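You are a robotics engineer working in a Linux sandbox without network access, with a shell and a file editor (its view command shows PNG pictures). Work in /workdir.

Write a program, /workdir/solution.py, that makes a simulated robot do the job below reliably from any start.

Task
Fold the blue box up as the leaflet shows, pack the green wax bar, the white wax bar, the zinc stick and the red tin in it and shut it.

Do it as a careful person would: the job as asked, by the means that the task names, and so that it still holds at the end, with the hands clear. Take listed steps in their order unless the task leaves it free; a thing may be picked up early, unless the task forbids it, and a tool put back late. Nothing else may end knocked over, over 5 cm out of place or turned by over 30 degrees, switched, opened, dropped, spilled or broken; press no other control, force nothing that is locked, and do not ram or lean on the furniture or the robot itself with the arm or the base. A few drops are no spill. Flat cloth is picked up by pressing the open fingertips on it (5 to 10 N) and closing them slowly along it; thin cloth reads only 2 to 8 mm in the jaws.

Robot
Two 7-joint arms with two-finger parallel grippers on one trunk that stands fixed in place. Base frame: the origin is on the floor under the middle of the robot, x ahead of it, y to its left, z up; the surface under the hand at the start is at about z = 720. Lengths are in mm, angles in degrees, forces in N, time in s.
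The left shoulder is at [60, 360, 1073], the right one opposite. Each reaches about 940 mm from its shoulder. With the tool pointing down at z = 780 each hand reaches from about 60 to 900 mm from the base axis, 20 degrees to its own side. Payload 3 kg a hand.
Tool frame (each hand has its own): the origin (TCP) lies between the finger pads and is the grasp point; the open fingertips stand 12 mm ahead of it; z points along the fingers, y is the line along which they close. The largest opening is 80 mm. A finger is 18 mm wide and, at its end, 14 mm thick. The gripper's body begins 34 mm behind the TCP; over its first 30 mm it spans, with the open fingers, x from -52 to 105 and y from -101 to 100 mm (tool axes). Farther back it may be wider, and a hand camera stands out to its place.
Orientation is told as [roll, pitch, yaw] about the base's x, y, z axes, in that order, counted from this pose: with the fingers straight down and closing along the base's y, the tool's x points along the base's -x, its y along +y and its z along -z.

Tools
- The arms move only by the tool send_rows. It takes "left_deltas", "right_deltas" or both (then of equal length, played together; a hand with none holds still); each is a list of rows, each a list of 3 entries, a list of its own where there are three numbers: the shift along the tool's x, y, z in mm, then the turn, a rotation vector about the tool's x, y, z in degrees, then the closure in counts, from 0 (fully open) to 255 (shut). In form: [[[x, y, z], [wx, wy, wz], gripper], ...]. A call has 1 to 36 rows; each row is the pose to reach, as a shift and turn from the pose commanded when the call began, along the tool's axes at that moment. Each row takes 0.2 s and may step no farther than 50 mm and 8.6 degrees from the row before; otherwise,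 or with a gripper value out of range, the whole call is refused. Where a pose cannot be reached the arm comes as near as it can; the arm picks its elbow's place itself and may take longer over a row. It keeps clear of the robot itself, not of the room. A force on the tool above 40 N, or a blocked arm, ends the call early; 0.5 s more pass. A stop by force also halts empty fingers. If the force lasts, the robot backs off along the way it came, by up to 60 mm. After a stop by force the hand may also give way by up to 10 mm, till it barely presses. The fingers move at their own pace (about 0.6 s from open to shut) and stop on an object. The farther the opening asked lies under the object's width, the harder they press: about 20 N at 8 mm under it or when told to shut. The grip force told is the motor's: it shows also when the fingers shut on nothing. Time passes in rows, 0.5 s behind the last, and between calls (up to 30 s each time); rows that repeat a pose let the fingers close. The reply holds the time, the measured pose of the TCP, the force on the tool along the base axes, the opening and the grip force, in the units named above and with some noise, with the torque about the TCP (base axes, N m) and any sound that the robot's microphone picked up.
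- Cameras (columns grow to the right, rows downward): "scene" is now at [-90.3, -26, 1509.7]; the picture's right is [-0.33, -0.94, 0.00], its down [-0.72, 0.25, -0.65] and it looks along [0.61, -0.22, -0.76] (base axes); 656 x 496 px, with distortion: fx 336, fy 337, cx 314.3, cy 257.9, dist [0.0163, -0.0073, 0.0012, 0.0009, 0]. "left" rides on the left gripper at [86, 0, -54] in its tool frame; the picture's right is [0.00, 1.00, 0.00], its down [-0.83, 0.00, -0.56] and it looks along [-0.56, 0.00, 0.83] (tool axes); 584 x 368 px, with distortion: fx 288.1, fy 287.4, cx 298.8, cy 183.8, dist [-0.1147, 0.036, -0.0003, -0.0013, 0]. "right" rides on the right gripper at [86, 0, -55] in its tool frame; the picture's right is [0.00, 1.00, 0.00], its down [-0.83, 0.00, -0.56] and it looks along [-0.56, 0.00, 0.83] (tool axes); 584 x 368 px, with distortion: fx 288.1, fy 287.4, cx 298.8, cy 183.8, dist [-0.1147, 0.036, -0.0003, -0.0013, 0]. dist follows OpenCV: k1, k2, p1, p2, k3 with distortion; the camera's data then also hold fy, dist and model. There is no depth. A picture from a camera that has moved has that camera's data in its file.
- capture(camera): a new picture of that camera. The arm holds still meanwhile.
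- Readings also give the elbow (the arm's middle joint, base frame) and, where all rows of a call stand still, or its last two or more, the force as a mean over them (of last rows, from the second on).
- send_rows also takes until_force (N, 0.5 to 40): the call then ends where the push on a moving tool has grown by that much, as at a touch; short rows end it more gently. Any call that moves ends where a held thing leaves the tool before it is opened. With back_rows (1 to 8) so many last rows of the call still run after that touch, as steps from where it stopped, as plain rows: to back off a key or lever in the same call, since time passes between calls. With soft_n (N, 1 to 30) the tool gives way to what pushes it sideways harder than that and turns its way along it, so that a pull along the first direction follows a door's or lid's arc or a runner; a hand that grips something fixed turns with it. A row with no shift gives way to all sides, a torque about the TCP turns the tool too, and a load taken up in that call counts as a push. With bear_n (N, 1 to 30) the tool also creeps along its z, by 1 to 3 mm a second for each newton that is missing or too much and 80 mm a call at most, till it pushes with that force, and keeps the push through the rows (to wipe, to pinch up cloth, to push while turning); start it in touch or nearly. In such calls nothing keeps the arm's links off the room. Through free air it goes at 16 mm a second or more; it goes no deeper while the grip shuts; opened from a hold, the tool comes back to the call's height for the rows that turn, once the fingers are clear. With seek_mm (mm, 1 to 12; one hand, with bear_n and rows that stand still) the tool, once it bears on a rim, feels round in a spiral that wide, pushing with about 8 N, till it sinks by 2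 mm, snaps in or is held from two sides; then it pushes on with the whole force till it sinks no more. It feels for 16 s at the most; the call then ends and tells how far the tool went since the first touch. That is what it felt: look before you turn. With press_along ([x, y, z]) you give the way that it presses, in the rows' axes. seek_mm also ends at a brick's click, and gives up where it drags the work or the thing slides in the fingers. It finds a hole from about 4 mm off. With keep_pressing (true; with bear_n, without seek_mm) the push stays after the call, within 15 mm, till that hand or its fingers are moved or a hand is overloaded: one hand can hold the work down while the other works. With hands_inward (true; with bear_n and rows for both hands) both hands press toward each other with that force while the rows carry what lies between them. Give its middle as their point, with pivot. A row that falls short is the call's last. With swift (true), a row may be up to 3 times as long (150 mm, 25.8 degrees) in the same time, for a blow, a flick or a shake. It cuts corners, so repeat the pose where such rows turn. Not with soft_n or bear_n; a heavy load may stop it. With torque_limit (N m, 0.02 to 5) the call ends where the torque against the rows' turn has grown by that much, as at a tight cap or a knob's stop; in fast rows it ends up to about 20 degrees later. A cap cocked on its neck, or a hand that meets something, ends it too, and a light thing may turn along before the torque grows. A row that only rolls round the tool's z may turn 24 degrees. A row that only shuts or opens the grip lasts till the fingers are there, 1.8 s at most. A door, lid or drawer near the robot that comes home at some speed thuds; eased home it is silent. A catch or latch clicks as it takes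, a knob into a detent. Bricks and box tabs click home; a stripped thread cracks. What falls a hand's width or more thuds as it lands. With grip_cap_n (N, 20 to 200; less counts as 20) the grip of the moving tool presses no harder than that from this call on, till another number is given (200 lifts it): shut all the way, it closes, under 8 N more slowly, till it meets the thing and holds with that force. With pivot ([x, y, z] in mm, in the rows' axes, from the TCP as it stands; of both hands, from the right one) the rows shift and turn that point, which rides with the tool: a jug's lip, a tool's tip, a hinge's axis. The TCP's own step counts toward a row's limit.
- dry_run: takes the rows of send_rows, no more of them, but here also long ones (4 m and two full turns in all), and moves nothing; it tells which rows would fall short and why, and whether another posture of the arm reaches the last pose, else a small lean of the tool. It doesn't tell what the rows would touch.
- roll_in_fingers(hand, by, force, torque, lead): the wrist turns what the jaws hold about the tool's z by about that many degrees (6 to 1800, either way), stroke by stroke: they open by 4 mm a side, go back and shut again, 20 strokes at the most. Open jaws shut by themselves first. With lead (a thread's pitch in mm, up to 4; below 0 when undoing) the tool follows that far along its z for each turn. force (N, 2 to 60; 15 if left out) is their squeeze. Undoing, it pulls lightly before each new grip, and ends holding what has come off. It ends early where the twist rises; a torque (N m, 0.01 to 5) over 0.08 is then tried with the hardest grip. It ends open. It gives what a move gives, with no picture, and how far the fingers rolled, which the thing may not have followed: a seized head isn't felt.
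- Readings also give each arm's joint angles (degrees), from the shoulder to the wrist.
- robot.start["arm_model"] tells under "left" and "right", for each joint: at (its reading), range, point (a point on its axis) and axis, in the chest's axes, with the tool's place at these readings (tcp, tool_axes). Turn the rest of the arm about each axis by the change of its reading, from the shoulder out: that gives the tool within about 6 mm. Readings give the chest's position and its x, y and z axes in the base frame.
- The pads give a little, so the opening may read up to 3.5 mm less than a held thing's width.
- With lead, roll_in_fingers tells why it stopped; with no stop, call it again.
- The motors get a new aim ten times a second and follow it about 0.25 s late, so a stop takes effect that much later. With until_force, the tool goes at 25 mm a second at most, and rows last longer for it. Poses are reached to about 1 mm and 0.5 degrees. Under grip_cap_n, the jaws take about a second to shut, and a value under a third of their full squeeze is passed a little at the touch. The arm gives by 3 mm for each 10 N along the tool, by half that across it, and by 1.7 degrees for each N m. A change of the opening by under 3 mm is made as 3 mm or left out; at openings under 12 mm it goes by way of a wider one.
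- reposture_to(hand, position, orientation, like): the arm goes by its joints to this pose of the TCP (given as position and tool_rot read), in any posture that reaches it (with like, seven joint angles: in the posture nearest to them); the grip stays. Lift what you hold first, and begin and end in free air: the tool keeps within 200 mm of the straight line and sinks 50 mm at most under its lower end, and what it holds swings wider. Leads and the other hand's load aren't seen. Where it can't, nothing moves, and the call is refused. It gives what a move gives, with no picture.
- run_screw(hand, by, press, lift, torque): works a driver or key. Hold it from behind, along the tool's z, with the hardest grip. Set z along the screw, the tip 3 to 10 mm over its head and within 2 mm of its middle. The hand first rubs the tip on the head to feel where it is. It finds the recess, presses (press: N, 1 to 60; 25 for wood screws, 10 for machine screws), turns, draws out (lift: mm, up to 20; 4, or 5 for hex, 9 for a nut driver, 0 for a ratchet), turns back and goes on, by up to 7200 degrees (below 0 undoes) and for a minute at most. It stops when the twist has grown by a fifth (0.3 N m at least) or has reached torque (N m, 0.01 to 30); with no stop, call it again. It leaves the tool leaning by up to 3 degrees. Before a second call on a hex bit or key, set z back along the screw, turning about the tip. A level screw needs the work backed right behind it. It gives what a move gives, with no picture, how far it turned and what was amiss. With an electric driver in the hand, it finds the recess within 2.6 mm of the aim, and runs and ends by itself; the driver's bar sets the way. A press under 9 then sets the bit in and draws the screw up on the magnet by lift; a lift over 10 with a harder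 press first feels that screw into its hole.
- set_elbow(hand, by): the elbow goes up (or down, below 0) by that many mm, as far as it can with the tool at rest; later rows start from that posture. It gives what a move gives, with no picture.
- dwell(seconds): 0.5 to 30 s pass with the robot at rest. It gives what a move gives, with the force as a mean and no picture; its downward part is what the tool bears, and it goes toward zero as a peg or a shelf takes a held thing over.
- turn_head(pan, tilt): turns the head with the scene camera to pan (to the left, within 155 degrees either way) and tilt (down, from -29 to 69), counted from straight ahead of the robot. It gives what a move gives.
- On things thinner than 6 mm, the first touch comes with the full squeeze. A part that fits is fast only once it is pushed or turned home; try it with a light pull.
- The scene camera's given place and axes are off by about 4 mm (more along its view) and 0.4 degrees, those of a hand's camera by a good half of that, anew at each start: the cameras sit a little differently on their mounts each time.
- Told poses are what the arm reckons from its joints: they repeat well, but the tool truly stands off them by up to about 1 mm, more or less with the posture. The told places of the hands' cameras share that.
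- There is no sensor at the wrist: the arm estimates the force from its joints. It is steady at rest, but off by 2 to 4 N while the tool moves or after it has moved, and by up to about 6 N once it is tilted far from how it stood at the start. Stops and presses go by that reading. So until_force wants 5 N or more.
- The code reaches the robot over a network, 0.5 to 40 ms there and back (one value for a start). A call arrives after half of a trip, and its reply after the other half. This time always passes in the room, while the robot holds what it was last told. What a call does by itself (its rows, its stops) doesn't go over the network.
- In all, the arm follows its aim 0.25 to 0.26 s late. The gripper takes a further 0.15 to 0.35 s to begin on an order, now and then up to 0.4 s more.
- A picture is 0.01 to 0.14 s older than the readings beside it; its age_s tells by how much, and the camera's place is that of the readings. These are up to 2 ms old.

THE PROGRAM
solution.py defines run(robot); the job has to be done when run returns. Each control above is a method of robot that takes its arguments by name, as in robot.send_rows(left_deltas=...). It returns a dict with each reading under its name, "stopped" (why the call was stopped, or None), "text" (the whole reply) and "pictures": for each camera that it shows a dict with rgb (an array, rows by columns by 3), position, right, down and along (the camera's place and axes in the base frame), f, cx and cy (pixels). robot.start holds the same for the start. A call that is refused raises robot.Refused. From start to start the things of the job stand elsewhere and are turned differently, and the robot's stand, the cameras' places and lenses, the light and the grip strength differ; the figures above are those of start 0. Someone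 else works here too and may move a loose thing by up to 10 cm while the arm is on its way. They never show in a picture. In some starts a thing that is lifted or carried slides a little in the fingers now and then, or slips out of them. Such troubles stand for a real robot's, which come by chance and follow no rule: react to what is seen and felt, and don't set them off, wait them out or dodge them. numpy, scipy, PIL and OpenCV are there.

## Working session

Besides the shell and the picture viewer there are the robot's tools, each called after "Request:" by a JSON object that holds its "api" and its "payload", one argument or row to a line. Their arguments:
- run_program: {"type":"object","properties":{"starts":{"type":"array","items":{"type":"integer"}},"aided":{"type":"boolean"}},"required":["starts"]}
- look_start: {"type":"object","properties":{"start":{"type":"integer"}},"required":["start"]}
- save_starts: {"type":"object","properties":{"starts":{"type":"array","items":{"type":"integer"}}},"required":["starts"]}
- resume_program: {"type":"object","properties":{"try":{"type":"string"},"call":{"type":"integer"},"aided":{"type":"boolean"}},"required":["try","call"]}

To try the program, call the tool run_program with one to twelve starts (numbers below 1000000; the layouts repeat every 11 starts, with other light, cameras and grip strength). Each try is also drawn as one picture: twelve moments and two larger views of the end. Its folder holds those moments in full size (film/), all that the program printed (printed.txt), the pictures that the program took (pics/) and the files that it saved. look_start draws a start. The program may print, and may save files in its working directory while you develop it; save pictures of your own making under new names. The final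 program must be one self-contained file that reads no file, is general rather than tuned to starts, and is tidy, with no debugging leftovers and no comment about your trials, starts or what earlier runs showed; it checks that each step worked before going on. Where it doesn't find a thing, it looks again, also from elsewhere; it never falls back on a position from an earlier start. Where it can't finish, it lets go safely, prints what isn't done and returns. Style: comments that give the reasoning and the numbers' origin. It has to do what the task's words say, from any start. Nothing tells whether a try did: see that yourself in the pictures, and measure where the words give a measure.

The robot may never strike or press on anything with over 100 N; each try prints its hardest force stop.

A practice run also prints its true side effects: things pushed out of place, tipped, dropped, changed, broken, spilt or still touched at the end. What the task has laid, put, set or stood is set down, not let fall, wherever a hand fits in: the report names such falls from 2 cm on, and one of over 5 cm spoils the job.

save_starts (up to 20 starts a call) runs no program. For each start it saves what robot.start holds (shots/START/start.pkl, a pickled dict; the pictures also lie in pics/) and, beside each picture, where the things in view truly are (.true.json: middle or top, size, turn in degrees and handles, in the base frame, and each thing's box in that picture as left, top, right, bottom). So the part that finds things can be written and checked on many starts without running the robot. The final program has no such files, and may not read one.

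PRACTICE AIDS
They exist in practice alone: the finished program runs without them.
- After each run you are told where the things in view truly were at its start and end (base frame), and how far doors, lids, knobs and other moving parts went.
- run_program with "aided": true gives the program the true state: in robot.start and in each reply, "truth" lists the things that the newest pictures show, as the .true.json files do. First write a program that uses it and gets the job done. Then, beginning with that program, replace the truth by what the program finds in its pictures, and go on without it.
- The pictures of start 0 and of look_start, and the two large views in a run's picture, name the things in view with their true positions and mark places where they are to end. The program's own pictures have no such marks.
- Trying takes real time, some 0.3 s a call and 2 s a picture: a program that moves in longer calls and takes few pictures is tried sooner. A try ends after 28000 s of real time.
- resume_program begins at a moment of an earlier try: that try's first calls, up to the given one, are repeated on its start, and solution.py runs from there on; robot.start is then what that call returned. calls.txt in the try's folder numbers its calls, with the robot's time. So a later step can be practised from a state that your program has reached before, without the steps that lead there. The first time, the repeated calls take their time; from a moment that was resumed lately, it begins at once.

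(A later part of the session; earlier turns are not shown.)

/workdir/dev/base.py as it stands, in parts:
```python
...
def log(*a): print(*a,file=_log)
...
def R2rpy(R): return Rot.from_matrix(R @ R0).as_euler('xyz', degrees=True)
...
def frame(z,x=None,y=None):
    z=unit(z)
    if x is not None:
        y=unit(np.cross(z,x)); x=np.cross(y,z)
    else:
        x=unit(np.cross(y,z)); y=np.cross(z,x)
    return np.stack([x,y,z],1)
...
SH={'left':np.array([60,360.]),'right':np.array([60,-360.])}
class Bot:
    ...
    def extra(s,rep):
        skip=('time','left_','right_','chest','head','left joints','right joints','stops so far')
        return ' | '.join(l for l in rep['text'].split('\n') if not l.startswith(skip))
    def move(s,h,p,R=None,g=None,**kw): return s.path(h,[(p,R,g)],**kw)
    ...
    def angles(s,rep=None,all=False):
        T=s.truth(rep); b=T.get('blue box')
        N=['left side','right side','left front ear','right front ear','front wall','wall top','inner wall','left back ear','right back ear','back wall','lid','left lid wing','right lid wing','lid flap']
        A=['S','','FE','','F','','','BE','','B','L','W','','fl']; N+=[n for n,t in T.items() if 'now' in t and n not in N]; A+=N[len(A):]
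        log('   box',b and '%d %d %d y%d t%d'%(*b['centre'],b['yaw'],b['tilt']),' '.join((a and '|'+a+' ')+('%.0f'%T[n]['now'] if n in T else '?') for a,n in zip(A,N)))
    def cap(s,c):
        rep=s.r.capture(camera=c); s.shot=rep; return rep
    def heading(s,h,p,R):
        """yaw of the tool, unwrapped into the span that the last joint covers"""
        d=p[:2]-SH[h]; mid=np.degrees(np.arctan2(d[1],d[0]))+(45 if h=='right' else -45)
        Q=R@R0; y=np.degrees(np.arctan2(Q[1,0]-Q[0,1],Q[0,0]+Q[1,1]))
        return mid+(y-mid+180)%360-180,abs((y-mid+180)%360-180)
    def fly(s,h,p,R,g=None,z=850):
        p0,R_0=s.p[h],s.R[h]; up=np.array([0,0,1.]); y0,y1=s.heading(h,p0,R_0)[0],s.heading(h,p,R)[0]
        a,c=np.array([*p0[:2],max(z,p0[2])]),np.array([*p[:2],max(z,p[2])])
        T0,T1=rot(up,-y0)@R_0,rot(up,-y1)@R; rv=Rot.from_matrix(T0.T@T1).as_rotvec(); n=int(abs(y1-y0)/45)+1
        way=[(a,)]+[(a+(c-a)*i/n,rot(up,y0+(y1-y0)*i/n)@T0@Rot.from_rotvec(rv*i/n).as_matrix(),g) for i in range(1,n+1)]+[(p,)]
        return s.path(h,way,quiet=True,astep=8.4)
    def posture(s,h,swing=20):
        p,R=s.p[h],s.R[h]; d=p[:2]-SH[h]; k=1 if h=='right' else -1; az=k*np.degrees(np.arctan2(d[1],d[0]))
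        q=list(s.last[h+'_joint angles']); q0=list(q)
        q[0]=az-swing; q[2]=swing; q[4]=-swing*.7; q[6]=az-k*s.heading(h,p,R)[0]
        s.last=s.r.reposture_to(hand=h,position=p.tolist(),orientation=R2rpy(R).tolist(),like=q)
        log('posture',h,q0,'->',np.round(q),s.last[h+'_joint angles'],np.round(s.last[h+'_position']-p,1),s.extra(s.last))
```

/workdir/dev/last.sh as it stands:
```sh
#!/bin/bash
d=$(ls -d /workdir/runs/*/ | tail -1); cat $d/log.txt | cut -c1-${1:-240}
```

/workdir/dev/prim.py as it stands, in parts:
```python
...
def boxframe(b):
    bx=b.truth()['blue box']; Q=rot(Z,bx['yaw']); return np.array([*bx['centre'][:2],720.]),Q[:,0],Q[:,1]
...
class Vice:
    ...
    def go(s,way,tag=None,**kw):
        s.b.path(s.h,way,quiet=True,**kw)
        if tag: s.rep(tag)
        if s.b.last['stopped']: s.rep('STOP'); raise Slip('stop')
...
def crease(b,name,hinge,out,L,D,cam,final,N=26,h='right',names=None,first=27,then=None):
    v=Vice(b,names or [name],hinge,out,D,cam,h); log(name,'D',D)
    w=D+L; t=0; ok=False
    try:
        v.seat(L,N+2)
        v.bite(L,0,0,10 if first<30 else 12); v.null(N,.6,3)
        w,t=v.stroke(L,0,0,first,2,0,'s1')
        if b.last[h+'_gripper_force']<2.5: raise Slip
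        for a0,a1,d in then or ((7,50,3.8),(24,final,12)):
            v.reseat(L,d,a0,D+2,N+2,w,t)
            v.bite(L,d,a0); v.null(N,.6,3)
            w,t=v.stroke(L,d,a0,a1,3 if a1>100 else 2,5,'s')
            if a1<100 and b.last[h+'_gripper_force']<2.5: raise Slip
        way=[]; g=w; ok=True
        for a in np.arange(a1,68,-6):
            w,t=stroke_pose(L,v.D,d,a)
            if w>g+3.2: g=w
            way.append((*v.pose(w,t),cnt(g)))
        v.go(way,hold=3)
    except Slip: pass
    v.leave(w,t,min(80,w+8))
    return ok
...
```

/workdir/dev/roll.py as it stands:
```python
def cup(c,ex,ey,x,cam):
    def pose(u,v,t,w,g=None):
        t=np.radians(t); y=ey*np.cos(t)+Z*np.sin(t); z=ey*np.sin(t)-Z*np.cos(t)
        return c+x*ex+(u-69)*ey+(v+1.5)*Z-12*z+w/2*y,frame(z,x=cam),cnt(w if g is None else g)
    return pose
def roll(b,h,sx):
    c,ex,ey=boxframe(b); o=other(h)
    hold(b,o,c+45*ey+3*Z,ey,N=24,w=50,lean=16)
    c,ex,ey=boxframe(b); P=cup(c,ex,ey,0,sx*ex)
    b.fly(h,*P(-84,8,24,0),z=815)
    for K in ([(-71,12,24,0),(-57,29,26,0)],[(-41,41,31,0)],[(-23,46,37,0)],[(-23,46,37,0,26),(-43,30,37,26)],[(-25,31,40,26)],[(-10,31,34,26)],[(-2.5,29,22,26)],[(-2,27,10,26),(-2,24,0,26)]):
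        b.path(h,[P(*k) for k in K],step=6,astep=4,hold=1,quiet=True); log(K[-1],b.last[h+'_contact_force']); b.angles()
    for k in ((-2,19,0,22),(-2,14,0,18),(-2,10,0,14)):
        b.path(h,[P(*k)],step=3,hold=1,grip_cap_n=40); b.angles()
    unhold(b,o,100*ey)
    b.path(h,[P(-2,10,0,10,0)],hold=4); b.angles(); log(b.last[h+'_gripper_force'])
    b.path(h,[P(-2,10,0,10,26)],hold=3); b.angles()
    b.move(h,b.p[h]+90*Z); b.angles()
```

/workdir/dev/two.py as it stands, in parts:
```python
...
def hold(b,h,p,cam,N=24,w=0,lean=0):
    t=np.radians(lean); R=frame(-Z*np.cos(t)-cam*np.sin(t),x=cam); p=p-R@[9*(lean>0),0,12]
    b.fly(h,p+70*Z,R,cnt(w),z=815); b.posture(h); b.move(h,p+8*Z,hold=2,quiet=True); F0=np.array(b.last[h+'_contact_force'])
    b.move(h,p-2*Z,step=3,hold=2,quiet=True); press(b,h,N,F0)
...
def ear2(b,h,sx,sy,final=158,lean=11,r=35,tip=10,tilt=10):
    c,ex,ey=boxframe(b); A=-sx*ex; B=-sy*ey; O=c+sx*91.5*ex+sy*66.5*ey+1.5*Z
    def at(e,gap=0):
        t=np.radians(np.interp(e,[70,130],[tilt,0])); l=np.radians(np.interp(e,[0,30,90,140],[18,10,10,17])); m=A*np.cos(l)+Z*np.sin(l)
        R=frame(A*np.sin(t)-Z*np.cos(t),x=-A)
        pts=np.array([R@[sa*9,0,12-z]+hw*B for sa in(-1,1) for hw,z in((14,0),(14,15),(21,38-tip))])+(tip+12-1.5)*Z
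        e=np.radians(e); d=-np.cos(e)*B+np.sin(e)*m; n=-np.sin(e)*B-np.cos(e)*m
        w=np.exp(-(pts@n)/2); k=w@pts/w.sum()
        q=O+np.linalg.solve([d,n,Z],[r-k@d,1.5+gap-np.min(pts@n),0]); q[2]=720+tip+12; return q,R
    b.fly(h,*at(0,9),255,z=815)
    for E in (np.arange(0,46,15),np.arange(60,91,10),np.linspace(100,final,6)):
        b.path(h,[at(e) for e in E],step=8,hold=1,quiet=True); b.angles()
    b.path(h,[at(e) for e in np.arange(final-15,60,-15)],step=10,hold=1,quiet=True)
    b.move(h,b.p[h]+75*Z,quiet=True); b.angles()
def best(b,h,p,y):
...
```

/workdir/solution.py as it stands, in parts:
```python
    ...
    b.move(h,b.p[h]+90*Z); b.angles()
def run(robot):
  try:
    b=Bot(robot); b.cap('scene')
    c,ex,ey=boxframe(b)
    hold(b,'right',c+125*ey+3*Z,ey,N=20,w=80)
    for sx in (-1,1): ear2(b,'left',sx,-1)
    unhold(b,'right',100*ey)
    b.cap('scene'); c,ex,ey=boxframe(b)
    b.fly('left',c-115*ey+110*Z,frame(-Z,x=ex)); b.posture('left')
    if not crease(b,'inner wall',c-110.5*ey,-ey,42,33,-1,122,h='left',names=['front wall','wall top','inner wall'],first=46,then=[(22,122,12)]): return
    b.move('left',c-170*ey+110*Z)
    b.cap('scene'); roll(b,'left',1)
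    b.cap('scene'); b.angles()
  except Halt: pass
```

```bash
cd /workdir && dev/last.sh
```

```text
posture right [18.2, 24.0, -12.3, 132.6, 12.6, 24.7, -108.6] -> [-15.  24.  20. 133. -14.  25. -99.] [-8.0, 23.8, 11.3, 132.9, -11.5, 24.0, -91.2] [ 0.7 -0.4  0. ] 
hold right [-0.8 -1.  17.8]
   box 546 -197 722 y-166 t0 |S 74 ? |FE -1 -1 |F 0 -0 ? |BE -1 ? |B -0 |L 0 |W 0 0 |fl 0
   box 546 -197 722 y-166 t0 |S 86 ? |FE 38 ? |F 0 -0 -0 |BE -1 ? |B -0 |L 0 |W 0 0 |fl 0
   box 546 -197 722 y-166 t0 |S 89 ? |FE 88 ? |F 0 -0 -0 |BE -1 ? |B -0 |L 0 |W 0 0 |fl 0
   box 546 -197 722 y-166 t0 |S 69 ? |FE 155 ? |F 0 -0 -0 |BE -1 ? |B -0 |L 0 |W 0 0 |fl 0
   box 546 -197 722 y-166 t0 |S 69 ? |FE 79 ? |F 0 -0 -0 |BE -1 ? |B -0 |L 0 |W 0 0 |fl 0
   box 546 -197 722 y-166 t0 |S 69 ? |FE ? 38 |F 0 -0 -0 |BE -1 ? |B -0 |L 0 |W 0 0 |fl 0
   box 546 -197 722 y-166 t0 |S ? ? |FE 79 87 |F 0 -0 -0 |BE -1 ? |B -0 |L 0 |W 0 0 |fl 0
   box 546 -197 722 y-166 t0 |S ? ? |FE 79 155 |F 0 -0 -0 |BE -1 ? |B -0 |L 0 |W 0 0 |fl 0
REACH left [ 452. -115.  817.] left hand out of reach, approached as far as the arm can: row 2 (row 2: the arm would meet the other arm; short by 25.0 mm and 0.0 degrees)
```

```bash
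cd /workdir && python3 -c "
import cv2,glob,numpy as np
f=sorted(glob.glob('runs/030_start7/film/*')); ims=[cv2.imread(x) for x in (f[5],f[-1])]; print([i.shape for i in ims],f)
cv2.imwrite('/tmp/o.png',np.hstack(ims))"
```

```text
[(400, 640, 3), (400, 640, 3)] ['runs/030_start7/film/00_135s.png', 'runs/030_start7/film/01_145s.png', 'runs/030_start7/film/02_154s.png', 'runs/030_start7/film/03_165s.png', 'runs/030_start7/film/04_175s.png', 'runs/030_start7/film/05_187s.png', 'runs/030_start7/film/06_211s.png', 'runs/030_start7/film/07_212s.png', 'runs/030_start7/film/08_212s.png', 'runs/030_start7/film/09_226s.png', 'runs/030_start7/film/10_243s.png', 'runs/030_start7/film/11_253s.png']
```

View /tmp/o.png

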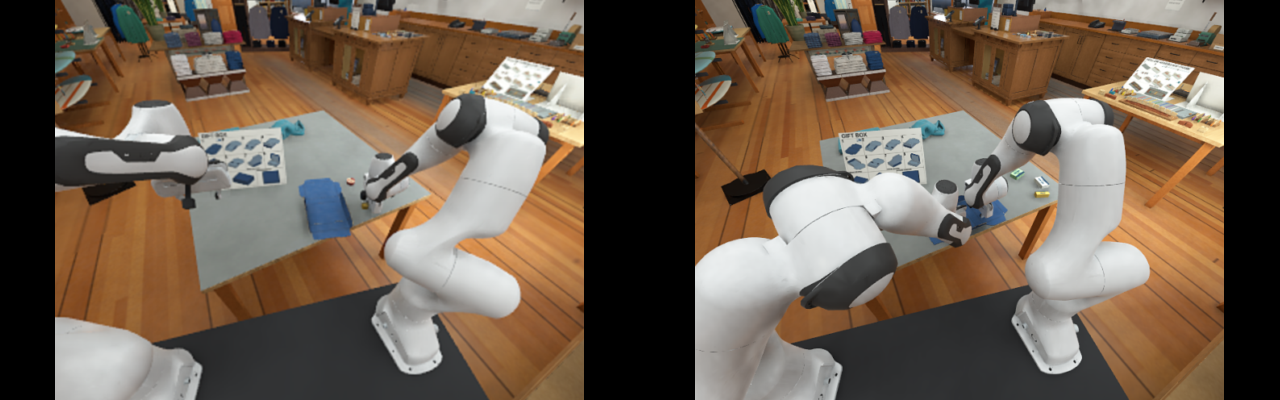

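```bash
cd /workdir && python3 - <<'EOF'
s=open('dev/base.py').read()
s=s[:s.index("    def fly(")]
s+='''    def fly(s,h,p,R,g=None,z=850,swing=35):
        p0=s.p[h]; top=np.array([*p[:2],max(z,p[2])])
        if p0[2]<z-1 or g not in(None,s.g[h]): s.move(h,np.array([*p0[:2],max(z,p0[2])]),None,g,quiet=True)
        d=p[:2]-SH[h]; k=1 if h=='right' else -1; az=k*np.degrees(np.arctan2(d[1],d[0]))
        q=[az-swing,25,swing,120,-swing*.6,35,az-k*s.heading(h,p,R)[0]]; t0=s.last['time']
        s.last=s.r.reposture_to(hand=h,position=top.tolist(),orientation=R2rpy(R).tolist(),like=q); s.p[h],s.R[h]=top,R
        log('fly',h,np.round(top),'%.1fs'%(s.last['time']-t0),np.round(s.last[h+'_joint angles']),np.round(s.last[h+'_position']-top,1),s.extra(s.last))
        if p[2]<top[2]-.1: s.move(h,p,quiet=True)
'''
open('dev/base.py','w').write(s)
s=open('dev/two.py').read()
s=s.replace(" b.posture(h);","").replace("b.move(h,b.p[h]+75*Z,quiet=True); b.angles()","b.move(h,b.p[h]+50*Z,quiet=True); b.angles()").replace("step=8,hold=1,quiet=True); b.angles()","step=8,hold=1,quiet=True)")
open('dev/two.py','w').write(s)
s=open('solution.py').read(); s=s[s.index('def run('):].replace("; b.posture('left')","")
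open('/tmp/run.py','w').write(s)
EOF
cat > dev/mk.sh <<'EOF'
#!/bin/bash
cd /workdir; cat dev/base.py dev/prim.py dev/two.py dev/roll.py dev/lid.py /tmp/run.py > solution.py; python3 -m py_compile solution.py
EOF
chmod +x dev/mk.sh; touch dev/lid.py; dev/mk.sh
```

```text
(no output)
```

Request:
{"api": "resume_program", "payload": {
  "try": "027_start7",
  "call": 90,
  "aided": true
}}

```text
start 7: the program ran to its end; ended at 300 s after 47 calls; force stops 1, the hardest at 40 N; side effects: none; picture: runs/031_start7/film.png
truly, at the start (base frame, mm): blue box middle [628.0, -283.0, 721.0], turned -91.0 degrees; green wax bar middle [508.0, -56.0, 732.0], turned -62.0 degrees; blue box inside top [629.0, -283.0, 723.0], turned -91.0 degrees; white wax bar middle [599.0, 6.0, 732.0], turned 4.0 degrees; zinc stick middle [561.0, -484.0, 733.0], turned 80.0 degrees; red tin middle [762.0, -463.0, 731.0], turned 30.0 degrees; blue box left side middle [630.0, -172.0, 721.0], turned to 0.0 degrees (shut 90.0, open 0.0); blue box left front ear middle [540.0, -171.0, 721.0], turned to 0.0 degrees (shut 90.0, open 0.0); blue box left back ear middle [718.0, -174.0, 721.0], turned to 0.0 degrees (shut 90.0, open 0.0); blue box right front ear middle [536.0, -393.0, 721.0], turned to 0.0 degrees (shut 90.0, open 0.0); blue box inner wall middle [494.0, -281.0, 721.0], turned to 0.0 degrees (shut 90.0, open 0.0); blue box left lid wing middle [804.0, -185.0, 721.0], turned to 0.0 degrees (shut 90.0, open 0.0); blue box wall top middle [516.0, -281.0, 721.0], turned to -0.0 degrees (shut 90.0, open 0.0); blue box front wall middle [539.0, -282.0, 721.0], turned to -0.0 degrees (shut 90.0, open 0.0); blue box right side middle [626.0, -394.0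, 721.0], turned to 0.0 degrees (shut 90.0, open 0.0); blue box back wall middle [716.0, -285.0, 721.0], turned to -0.0 degrees (shut 90.0, open 0.0)
truly, at the end (base frame, mm): blue box middle [546.0, -209.0, 722.0], turned -166.0 degrees; green wax bar middle [790.0, -640.0, 732.0], turned -62.0 degrees; blue box inside top [547.0, -211.0, 723.0], turned -166.0 degrees; white wax bar middle [689.0, -740.0, 732.0], turned 4.0 degrees; zinc stick middle [600.0, -691.0, 733.0], turned 80.0 degrees; red tin middle [762.0, -463.0, 731.0], turned 30.0 degrees; blue box inner wall middle [514.0, -80.0, 727.0], turned to 14.0 degrees (shut 90.0, open 0.0); blue box wall top middle [520.0, -101.0, 722.0], turned to 1.4 degrees (shut 90.0, open 0.0); blue box front wall middle [525.0, -123.0, 721.0], turned to 0.0 degrees (shut 90.0, open 0.0); blue box left front ear middle [604.0, -123.0, 748.0], turned to 79.1 degrees (shut 90.0, open 0.0); blue box right front ear middle [455.0, -160.0, 749.0], turned to 79.1 degrees (shut 90.0, open 0.0); blue box lid flap middle [606.0, -453.0, 721.0], turned to 0.0 degrees (shut 90.0, open 0.0); blue box lid middle [588.0, -377.0, 722.0], turned to -0.0 degrees (shut 90.0, open 0.0); blue box left lid wing middle [687.0, -355.0, 722.0], turned to 0.1 degrees (shut 90.0, open 0.0); blue box right lid wing middle [490.0, -403.0, 722.0], turned to 0.1 degrees (shut 90.0, open 0.0); blue box left side middle [642.0, -186.0, 740.0], turned to 68.4 degrees (shut 90.0, open 0.0)
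truly, parts that move: blue box left side turns from 90 (shut) to 0 (open) degrees: 0 at the start, 0 to 88.5 on the way, 68.4 at the end; blue box left front ear turns from 90 (shut) to 0 (open) degrees: 0 at the start, -1.1 to 154.9 on the way, 79.1 at the end; blue box left back ear turns from 90 (shut) to 0 (open) degrees: 0 at the start, -1.1 to 0 on the way, -1.1 at the end; blue box right front ear turns from 90 (shut) to 0 (open) degrees: 0 at the start, -1.2 to 154.8 on the way, 79.1 at the end; blue box inner wall turns from 90 (shut) to 0 (open) degrees: 0 at the start, -0.1 to 33 on the way, 14 at the end; blue box left lid wing turns from 90 (shut) to 0 (open) degrees: 0 at the start, 0 to 0.1 on the way, 0.1 at the end; blue box wall top turns from 90 (shut) to 0 (open) degrees: -0 at the start, -0.8 to 14.6 on the way, 1.4 at the end; blue box front wall turns from 90 (shut) to 0 (open) degrees: -0 at the start, -0 to 0.2 on the way, 0 at the end
```

```bash
cd /workdir && dev/last.sh
```

```text
fly right [ 576. -318.  815.] 2.2s [-19.  24.  22. 133. -19.  26. -86.] [ 0.5 -0.9  0.2] 
hold right [-0.4  0.4 18.2]
   box 546 -197 722 y-166 t0 |S 74 74 |FE -1 -1 |F 0 -0 -0 |BE -1 -1 |B -0 |L 0 |W 0 ? |fl ?
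fly left [634. -51. 815.] 4.3s [  22.   51.   15.   79.   -6.   58. -130.] [-0.2  0.4  0.4] 
   box 546 -197 722 y-166 t0 |S 68 74 |FE 79 -1 |F 0 -0 -0 |BE -1 -1 |B -0 |L 0 |W 0 ? |fl ?
fly left [ 400. -110.  815.] 6.0s [ 40.  30.  15. 121. -34.  30.  95.] [-0.2 -0.1 -0.3] 
   box 546 -197 722 y-166 t0 |S 68 67 |FE 79 79 |F 0 -0 -0 |BE -1 -1 |B -0 |L 0 |W 0 ? |fl ?
fly left [517. -85. 850.] 1.2s [ 23.  35.  23. 107. -19.  42.  70.] [ 0.3 -0.1  0.2] 
inner wall D 33
s1      t280 in (-45.2 1.7) out (39.3 10.7) tilt 6.1 w 71.0/63.1 gf 19 F 7 -3 26 [0.0, 7.3, 7.2] D31.5 [546.0, -200.0] -166.0 
s1      t283 in (-44.9 1.6) out (35.9 21.0) tilt 13.5 w 69.0/63.1 gf 20 F 5 0 26 [-0.0, 14.6, 15.2] D31.5 [546.0, -200.0] -166.0 
s1      t285 in (-44.6 1.4) out (28.8 29.9) tilt 21.2 w 64.8/63.1 gf 8 F 2 -1 23 [-0.0, 14.5, 33.0] D31.5 [546.0, -200.0] -166.0 
STOP    t297 in (-48.5 3.6) out (38.1 1.2) tilt -1.6 w 72.6/64.9 gf 0 F -1 -1 -1 [0.0, -0.0, 11.8] D35.0 [545.0, -202.0] -166.0 stopped in row 3 (left hand): the force on the tool passed its limit a
   rest [0.0, 1.4, 14.0]
```

```bash
cd /workdir && grep -n -B1 -A1 capture runs/031*/calls.txt | tail -8 | tr '\n' ';'; python3 - <<'EOF'
s=open('dev/prim.py').read()
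s=s.replace("for a0,a1,d in then or ((7,50,3.8),(24,final,12)):","a1,d=first,0\n        for a0,a1,d in ((7,50,3.8),(24,final,12)) if then is None else then:")
s=s.replace('''    except Slip: pass
''','''        if not way: v.off=v.off*[1,1,.35]; v.go([v.pose(w,t)],hold=1)
    except Slip: pass
''').replace("        v.go(way,hold=3)\n","        if way: v.go(way,hold=3)\n")
open('dev/prim.py','w').write(s)
s=open('dev/roll.py').read()
s=s.replace("P(-84,8,24,0)","P(-108,4,16,0)").replace("[(-71,12,24,0),(-57,29,26,0)],[(-41,41,31,0)],","[(-93,5,16,0),(-87,11,18,0)],[(-77,20,22,0),(-65,27,26,0)],[(-52,34,30,0),(-39,41,33,0)],")
open('dev/roll.py','w').write(s)
EOF
cat > /tmp/run.py <<'EOF'
def run(robot):
  try:
    b=Bot(robot); b.cap('scene'); c,ex,ey=boxframe(b)
    b.fly('left',c-115*ey+110*Z,frame(-Z,x=ex))
    if not crease(b,'inner wall',c-110.5*ey,-ey,42,33,-1,122,h='left',names=['front wall','wall top','inner wall'],first=49,then=[]): return
    b.move('left',c-170*ey+110*Z)
    b.cap('scene'); roll(b,'left',1)
    b.cap('scene'); b.angles()
  except Halt: pass
EOF
dev/mk.sh
```

```text
89-89 211.5 s send_rows;90:90 211.6 s capture;91:91 211.7 s capture;92-92 212.8 s send_rows;--;116-116 260.1 s send_rows;117:117 260.2 s capture;118-118 261.1 s send_rows;
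```

```bash
cd /workdir && cat dev/base.py dev/prim.py
```

```text
import numpy as np, cv2, json, pickle
from scipy.spatial.transform import Rotation as Rot, Slerp
_log=open('log.txt','w',buffering=1)
def log(*a): print(*a,file=_log)
R0 = np.diag([-1.0, 1.0, -1.0])
def rpy2R(rpy): return Rot.from_euler('xyz', rpy, degrees=True).as_matrix() @ R0
def R2rpy(R): return Rot.from_matrix(R @ R0).as_euler('xyz', degrees=True)
def unit(v):
    v=np.asarray(v,float); return v/np.linalg.norm(v)
def rot(axis,deg): return Rot.from_rotvec(unit(axis)*np.radians(deg)).as_matrix()
def frame(z,x=None,y=None):
    z=unit(z)
    if x is not None:
        y=unit(np.cross(z,x)); x=np.cross(y,z)
    else:
        x=unit(np.cross(y,z)); y=np.cross(z,x)
    return np.stack([x,y,z],1)
def cnt(w): return int(round(np.clip(255*(1-w/80),0,255)))
H=('left','right')
class Halt(Exception): pass
SH={'left':np.array([60,360.]),'right':np.array([60,-360.])}
class Bot:
    def __init__(s, robot):
        s.r=robot; s.last=robot.start; s.p={}; s.R={}; s.g={}
        for h in H:
            s.sync(h); w=s.last[h+'_gripper_width']; s.g[h]=255 if w<1.5 else cnt(w)
    def sync(s,h):
        s.p[h]=np.array(s.last[h+'_position'],float); s.R[h]=rpy2R(s.last[h+'_tool_rot'])
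    def path(s,h,way,step=40,astep=8,hold=0,quiet=False,**kw):
        """way: list of (p,R,g)"""
        P=[];p0,R_0,g0=s.p[h],s.R[h],s.g[h]
        for w in way:
            p=np.asarray(w[0],float); R=w[1] if len(w)>1 and w[1] is not None else R_0; g=w[2] if len(w)>2 and w[2] is not None else g0
            rv=Rot.from_matrix(R_0.T@R).as_rotvec()
            n=int(max(1,np.ceil(np.linalg.norm(p-p0)/step),np.ceil(np.degrees(np.linalg.norm(rv))/astep)))
            for i in range(1,n+1): P.append((p0+(p-p0)*i/n,R_0@Rot.from_rotvec(rv*i/n).as_matrix(),g))
            p0,R_0,g0=p,R,g
        P+=[P[-1]]*hold
        while P:
            Q,P=P[:36],P[36:]
            rows=[[(s.R[h].T@(p-s.p[h])).tolist(),Rot.from_matrix(s.R[h].T@R).as_rotvec(degrees=True).tolist(),g] for p,R,g in Q]
            rep=s.last=s.r.send_rows(**{h+'_deltas':rows},**kw)
            s.p[h],s.R[h],s.g[h]=Q[-1]
            err=np.array(rep[h+'_position'])-s.p[h]; ea=np.degrees(Rot.from_matrix(s.R[h].T@rpy2R(rep[h+'_tool_rot'])).magnitude())
            if not quiet: log('t%.1f'%rep['time'],h,np.round(s.p[h],1),'err',np.round(err,1),'%.1f'%ea,'F',rep[h+'_contact_force'],'w',rep[h+'_gripper_width'],s.extra(rep).replace('the force on the tool changed by as much as was asked; the commanded pose now lies on the row\'s line, as far along as the tool got','TOUCH').replace('(the readings are from after the stop)','')[:260])
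            if rep['stopped'] or 'bear_n' in kw: s.sync(h)
            if 'out of reach' in rep['text']: log('REACH',h,np.round(s.p[h]),s.extra(rep)[:200]); raise Halt
            if rep['stopped']: break
        return rep
    def extra(s,rep):
        skip=('time','left_','right_','chest','head','left joints','right joints','stops so far')
        return ' | '.join(l for l in rep['text'].split('\n') if not l.startswith(skip))
    def move(s,h,p,R=None,g=None,**kw): return s.path(h,[(p,R,g)],**kw)
    def truth(s,rep=None):
        return {t['name'].replace('blue box ',''):t for t in (rep or s.last).get('truth',[])}
    def angles(s,rep=None,all=False):
        T=s.truth(rep); b=T.get('blue box')
        N=['left side','right side','left front ear','right front ear','front wall','wall top','inner wall','left back ear','right back ear','back wall','lid','left lid wing','right lid wing','lid flap']
        A=['S','','FE','','F','','','BE','','B','L','W','','fl']; N+=[n for n,t in T.items() if 'now' in t and n not in N]; A+=N[len(A):]
        log('   box',b and '%d %d %d y%d t%d'%(*b['centre'],b['yaw'],b['tilt']),' '.join((a and '|'+a+' ')+('%.0f'%T[n]['now'] if n in T else '?') for a,n in zip(A,N)))
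    def cap(s,c):
        rep=s.r.capture(camera=c); s.shot=rep; return rep
    def heading(s,h,p,R):
        """yaw of the tool, unwrapped into the span that the last joint covers"""
        d=p[:2]-SH[h]; mid=np.degrees(np.arctan2(d[1],d[0]))+(45 if h=='right' else -45)
        Q=R@R0; y=np.degrees(np.arctan2(Q[1,0]-Q[0,1],Q[0,0]+Q[1,1]))
        return mid+(y-mid+180)%360-180,abs((y-mid+180)%360-180)
    def fly(s,h,p,R,g=None,z=850,swing=35):
        p0=s.p[h]; top=np.array([*p[:2],max(z,p[2])])
        if p0[2]<z-1 or g not in(None,s.g[h]): s.move(h,np.array([*p0[:2],max(z,p0[2])]),None,g,quiet=True)
        d=p[:2]-SH[h]; k=1 if h=='right' else -1; az=k*np.degrees(np.arctan2(d[1],d[0]))
        q=[az-swing,25,swing,120,-swing*.6,35,az-k*s.heading(h,p,R)[0]]; t0=s.last['time']
        s.last=s.r.reposture_to(hand=h,position=top.tolist(),orientation=R2rpy(R).tolist(),like=q); s.p[h],s.R[h]=top,R
        log('fly',h,np.round(top),'%.1fs'%(s.last['time']-t0),np.round(s.last[h+'_joint angles']),np.round(s.last[h+'_position']-top,1),s.extra(s.last))
        if p[2]<top[2]-.1: s.move(h,p,quiet=True)
Z=np.array([0,0,1.])
def boxframe(b):
    bx=b.truth()['blue box']; Q=rot(Z,bx['yaw']); return np.array([*bx['centre'][:2],720.]),Q[:,0],Q[:,1]
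def meas(b,h):
    r=b.last; return np.array(r[h+'_position']),rpy2R(r[h+'_tool_rot']),r[h+'_gripper_width']
def stroke_pose(L,D,d,a,cap=22):
    """opening and tilt that put the worker pad on the panel at angle a"""
    a=np.radians(a); pv=np.array([-D-14,3.-1.5*min(1,a/.3)])
    n=np.array([np.sin(a),-np.cos(a)]); O=np.array([0,1.5])+1.5*n-pv
    E=O+L*np.array([np.cos(a),np.sin(a)])
    t=min(np.arctan2(E[1],E[0])-np.arcsin(d/np.hypot(*E)),np.radians(cap))
    if a>np.pi/2: t=min(np.radians(cap),np.arctan2(*(E-d*np.array([np.cos(a),np.sin(a)]))[::-1]))
    u=np.array([np.cos(t),np.sin(t)])
    return (E@u if a-t<np.pi/2 else O@n/(u@n))-14,np.degrees(t)
class Slip(Exception): pass
class Vice:
    """one finger presses the card at D inside the hinge, the other works"""
    def __init__(s,b,names,hinge,out,D,cam,h='right'):
        s.b,s.names,s.hinge,s.out,s.D,s.cam,s.h=b,names,hinge,out,D,cam,h
        s.off=np.zeros(3); s.F0=np.zeros(3); s.h0=hinge; s.verbose=False
    def pose(s,w,t,up=0,lag=0,az=0):
        sink=1.5*np.clip(t/8,0,1); o=rot(Z,az)@s.out
        t=np.radians(t); u=o*np.cos(t)+Z*np.sin(t); z=o*np.sin(t)-Z*np.cos(t)
        pv=s.hinge+s.out*(-s.D-14)+(3-sink)*Z
        p=pv+u*(14+w/2)-12*z+s.off+up*Z
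        t+=np.radians(lag); u=o*np.cos(t)+Z*np.sin(t); z=o*np.sin(t)-Z*np.cos(t)
        return p,frame(z,y=-u*s.cam)
    def F(s): return np.array(s.b.last[s.h+'_contact_force'])-s.F0
    def tips(s):
        p,R,w=meas(s.b,s.h); return p+R@[0,s.cam*(w/2+14),12],p+R@[0,-s.cam*w/2,12]
    def rep(s,tag):
        b=s.b; p,R,w=meas(b,s.h); f=lambda q:'(%.1f %.1f)'%((q-s.hinge)@s.out,q[2]-720)
        T=b.truth(); ax=np.cross(s.out,Z); F=s.F(); bx=T.get('blue box',{}); i,o=s.tips()
        log('%-7s t%.0f in'%(tag,b.last['time']),f(i),'out',f(o),'tilt %.1f w %.1f/%.1f gf %.0f'%(np.degrees(np.arcsin(R[:,2]@s.out)),w,80*(1-b.g[s.h]/255),b.last[s.h+'_gripper_force']),
            'F %.0f %.0f %.0f'%(F@s.out,F@ax,F[2]),[T[n]['now'] for n in s.names if n in T],'D%.1f'%s.D,bx.get('centre',[0,0])[:2],bx.get('yaw'),(b.last['stopped'] or '')[:70])
    def go(s,way,tag=None,**kw):
        s.b.path(s.h,way,quiet=True,**kw)
        if tag: s.rep(tag)
        if s.b.last['stopped']: s.rep('STOP'); raise Slip('stop')
    def null(s,N,k=1,side=0): s.off-=k*(N*Z+side*s.out-s.F())*np.array([.3,.3,.42])
    def rebase(s,D=None):
        """the hinge lies D beyond the holding finger, wherever that now is"""
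        old=s.hinge-s.out*(s.D+14); s.D=s.D if D is None else D
        shift=((s.tips()[0]-old)@s.out)*s.out
        s.hinge=old+shift+s.out*(s.D+14); s.off=s.off-shift
    def bear(s,N,w,t):
        for i in range(3):
            s.null(N); s.go([s.pose(w,t)],step=3,hold=2)
            if abs(s.F()[2]-N)<2.5 and np.linalg.norm(s.F()[:2])<3.5: break
        s.rebase()
    def seat(s,L,N,high=80):
        """come down outside the edge, nudge it with the pad, then press"""
        w=s.D+L; s.off=7*s.out; up=(w+28)*np.sin(np.radians(3))-3-1.5
        s.go([(*s.pose(w,-3,high),cnt(w)),(*s.pose(w,-3,up+5),cnt(w))],hold=3); s.F0=np.array(s.b.last[s.h+'_contact_force'])
        way=[s.pose(w,-3,up)]; s.hinge=s.hinge-2*s.out; s.off=0*Z
        way+=[s.pose(w,-3,up),s.pose(w,-1.6,-1.5)]
        s.off=-6*Z; way+=[s.pose(w,-.8)]
        s.go(way,step=2.5,astep=.7,hold=2); s.bear(N,w,-.6)
    def reseat(s,L,d,a,D,N,w,t):
        """let the panel spring back, step the holder to D and press again"""
        wo=min(80,stroke_pose(L,s.D,d,a)[0]+4); s.off=s.off*[1,1,.35]
        way=[s.pose(w,t)]*2+[(*s.pose(wo,t),cnt(wo))]*2; t0=max(-.6,stroke_pose(L,D,d,a)[1]); way+=[s.pose(wo,t0+2)]
        s.go(way,step=4,astep=2.5,hold=1); s.rebase()
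        s.off=0*Z; way=[s.pose(wo,t0,2)]
        x=stroke_pose(L,D,d,a)[0]-D; s.D=min(D,77.5-x); wo=min(80,s.D+x+3)
        way+=[(*s.pose(wo,t0,2),cnt(wo))]*3+[s.pose(wo,t0,-1)]; s.off=-6*Z; way+=[s.pose(wo,t0)]
        s.go(way,step=3,hold=2); s.bear(N,wo,t0)
    def bite(s,L,d,a,under=10):
        wc,t=stroke_pose(L,s.D,d,a); t=max(t,-.6)
        s.go([(*s.pose(wc-1,t),cnt(wc-under))]*2,step=2,hold=0,grip_cap_n=20)
        s.rebase(s.D+meas(s.b,s.h)[2]+1.2-wc)
        if s.verbose: s.rep('closed')
    def stroke(s,L,d,a0,a1,da,lead,tag,N=25):
        g=80*(1-s.b.g[s.h]/255); A=np.linspace(a0,a1,int((a1-a0)/da)+2)[1:]
        for part in np.array_split(A,int(np.ceil(len(A)/8))):
            way=[]
            for a in part:
                w,t=stroke_pose(L,s.D,d,a)
                wl=stroke_pose(L,s.D,d,min(a+3*da,a1))[0]-np.interp(a,[0,50,80],[lead,lead,0])
                if wl<g-3.2 or (a==a1 and wl<g-1): g=min(wl,g-3.2)
                way.append((*s.pose(w,t,lag=np.interp(a,[0,15,60,120],[1,2.3,2,0])),cnt(g)))
            s.go(way,tag,hold=2,grip_cap_n=20)
            s.null(np.interp(a,[50,80],[N,N-7]),.8,3)
        return w,t
    def leave(s,w,t,wo):
        b,h=s.b,s.h; s.off=1*Z
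        b.path(h,[s.pose(w,t),(*s.pose(w,t,4),cnt(wo))]+[s.pose(w,t,4)]*2,step=4,quiet=True)
        b.move(h,b.p[h]+70*Z,quiet=True); log('   rest',[b.truth().get(n,{}).get('now') for n in s.names])
def crease(b,name,hinge,out,L,D,cam,final,N=26,h='right',names=None,first=27,then=None):
    v=Vice(b,names or [name],hinge,out,D,cam,h); log(name,'D',D)
    w=D+L; t=0; ok=False
    try:
        v.seat(L,N+2)
        v.bite(L,0,0,10 if first<30 else 12); v.null(N,.6,3)
        w,t=v.stroke(L,0,0,first,2,0,'s1')
        if b.last[h+'_gripper_force']<2.5: raise Slip
        a1,d=first,0
        for a0,a1,d in ((7,50,3.8),(24,final,12)) if then is None else then:
            v.reseat(L,d,a0,D+2,N+2,w,t)
            v.bite(L,d,a0); v.null(N,.6,3)
            w,t=v.stroke(L,d,a0,a1,3 if a1>100 else 2,5,'s')
            if a1<100 and b.last[h+'_gripper_force']<2.5: raise Slip
        way=[]; g=w; ok=True
        for a in np.arange(a1,68,-6):
            w,t=stroke_pose(L,v.D,d,a)
            if w>g+3.2: g=w
            way.append((*v.pose(w,t),cnt(g)))
        if way: v.go(way,hold=3)
        if not way: v.off=v.off*[1,1,.35]; v.go([v.pose(w,t)],hold=1)
    except Slip: pass
    v.leave(w,t,min(80,w+8))
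    return ok
def ear(b,sx,sy,cam,final=160,N=16):
    c,ex,ey=boxframe(b); side='right' if sx>0 else 'left'; name=side+(' back' if sy>0 else ' front')+' ear'; log(name)
    A=-sx*ex; B=-sy*ey; O=c+sx*91.5*ex+sy*66.5*ey; P=O+68*A
    out=-A*np.cos(np.radians(24))-B*np.sin(np.radians(24)); sg=np.sign(np.cross(out,B)[2])
    v=Vice(b,[name,side+' side'],P+14*out,out,0,cam); t=7
    v.off=6*out; v.go([(*v.pose(80,t,70),0),v.pose(80,t,6)],hold=2); v.F0=np.array(b.last['right_contact_force'])
    v.off=0*Z; way=[v.pose(80,t,6),v.pose(80,t,1)]; v.off=-4*Z; v.go(way+[v.pose(80,t)],step=3,hold=2); v.bear(N,80,t); v.rep('pressed')
    def grip(w0,w1,az):
        W=np.linspace(w0,w1,int(abs(w1-w0)/7)+2)
        return [(*v.pose(W[max(i-1,0)],t,az=az),cnt(W[min(i+1,len(W)-1)])) for i in range(len(W)+1)]
    v.go(grip(80,22,0),'in',hold=2,grip_cap_n=20)
    v.go([v.pose(22,t,az=sg*a) for a in np.linspace(0,52,10)[1:]],'round',hold=1)
    v.go(grip(22,37,sg*52),'out',hold=2)
    v.go(grip(37,22,sg*52)+[v.pose(22,t,az=sg*a) for a in np.linspace(52,0,10)[1:]],hold=1)
    v.leave(22,t,22)
def drag(b,target,yaw,N=12):
    c,ex,ey=boxframe(b); h='right'; R=frame(-Z,x=-ey); y0=b.truth()['blue box']['yaw']
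    b.path(h,[(c+90*Z,R,0),(c+19*Z,R,0)],hold=1,quiet=True)
    b.move(h,c+(15-N*.4)*Z,step=3,hold=1)
    b.move(h,np.array([*target,720+15-N*.4]),rot(Z,yaw-y0)@R,step=8,astep=2,hold=2); b.angles()
    b.move(h,b.p[h]+10*Z,step=4,quiet=True); b.move(h,b.p[h]+80*Z,quiet=True); b.angles()
```

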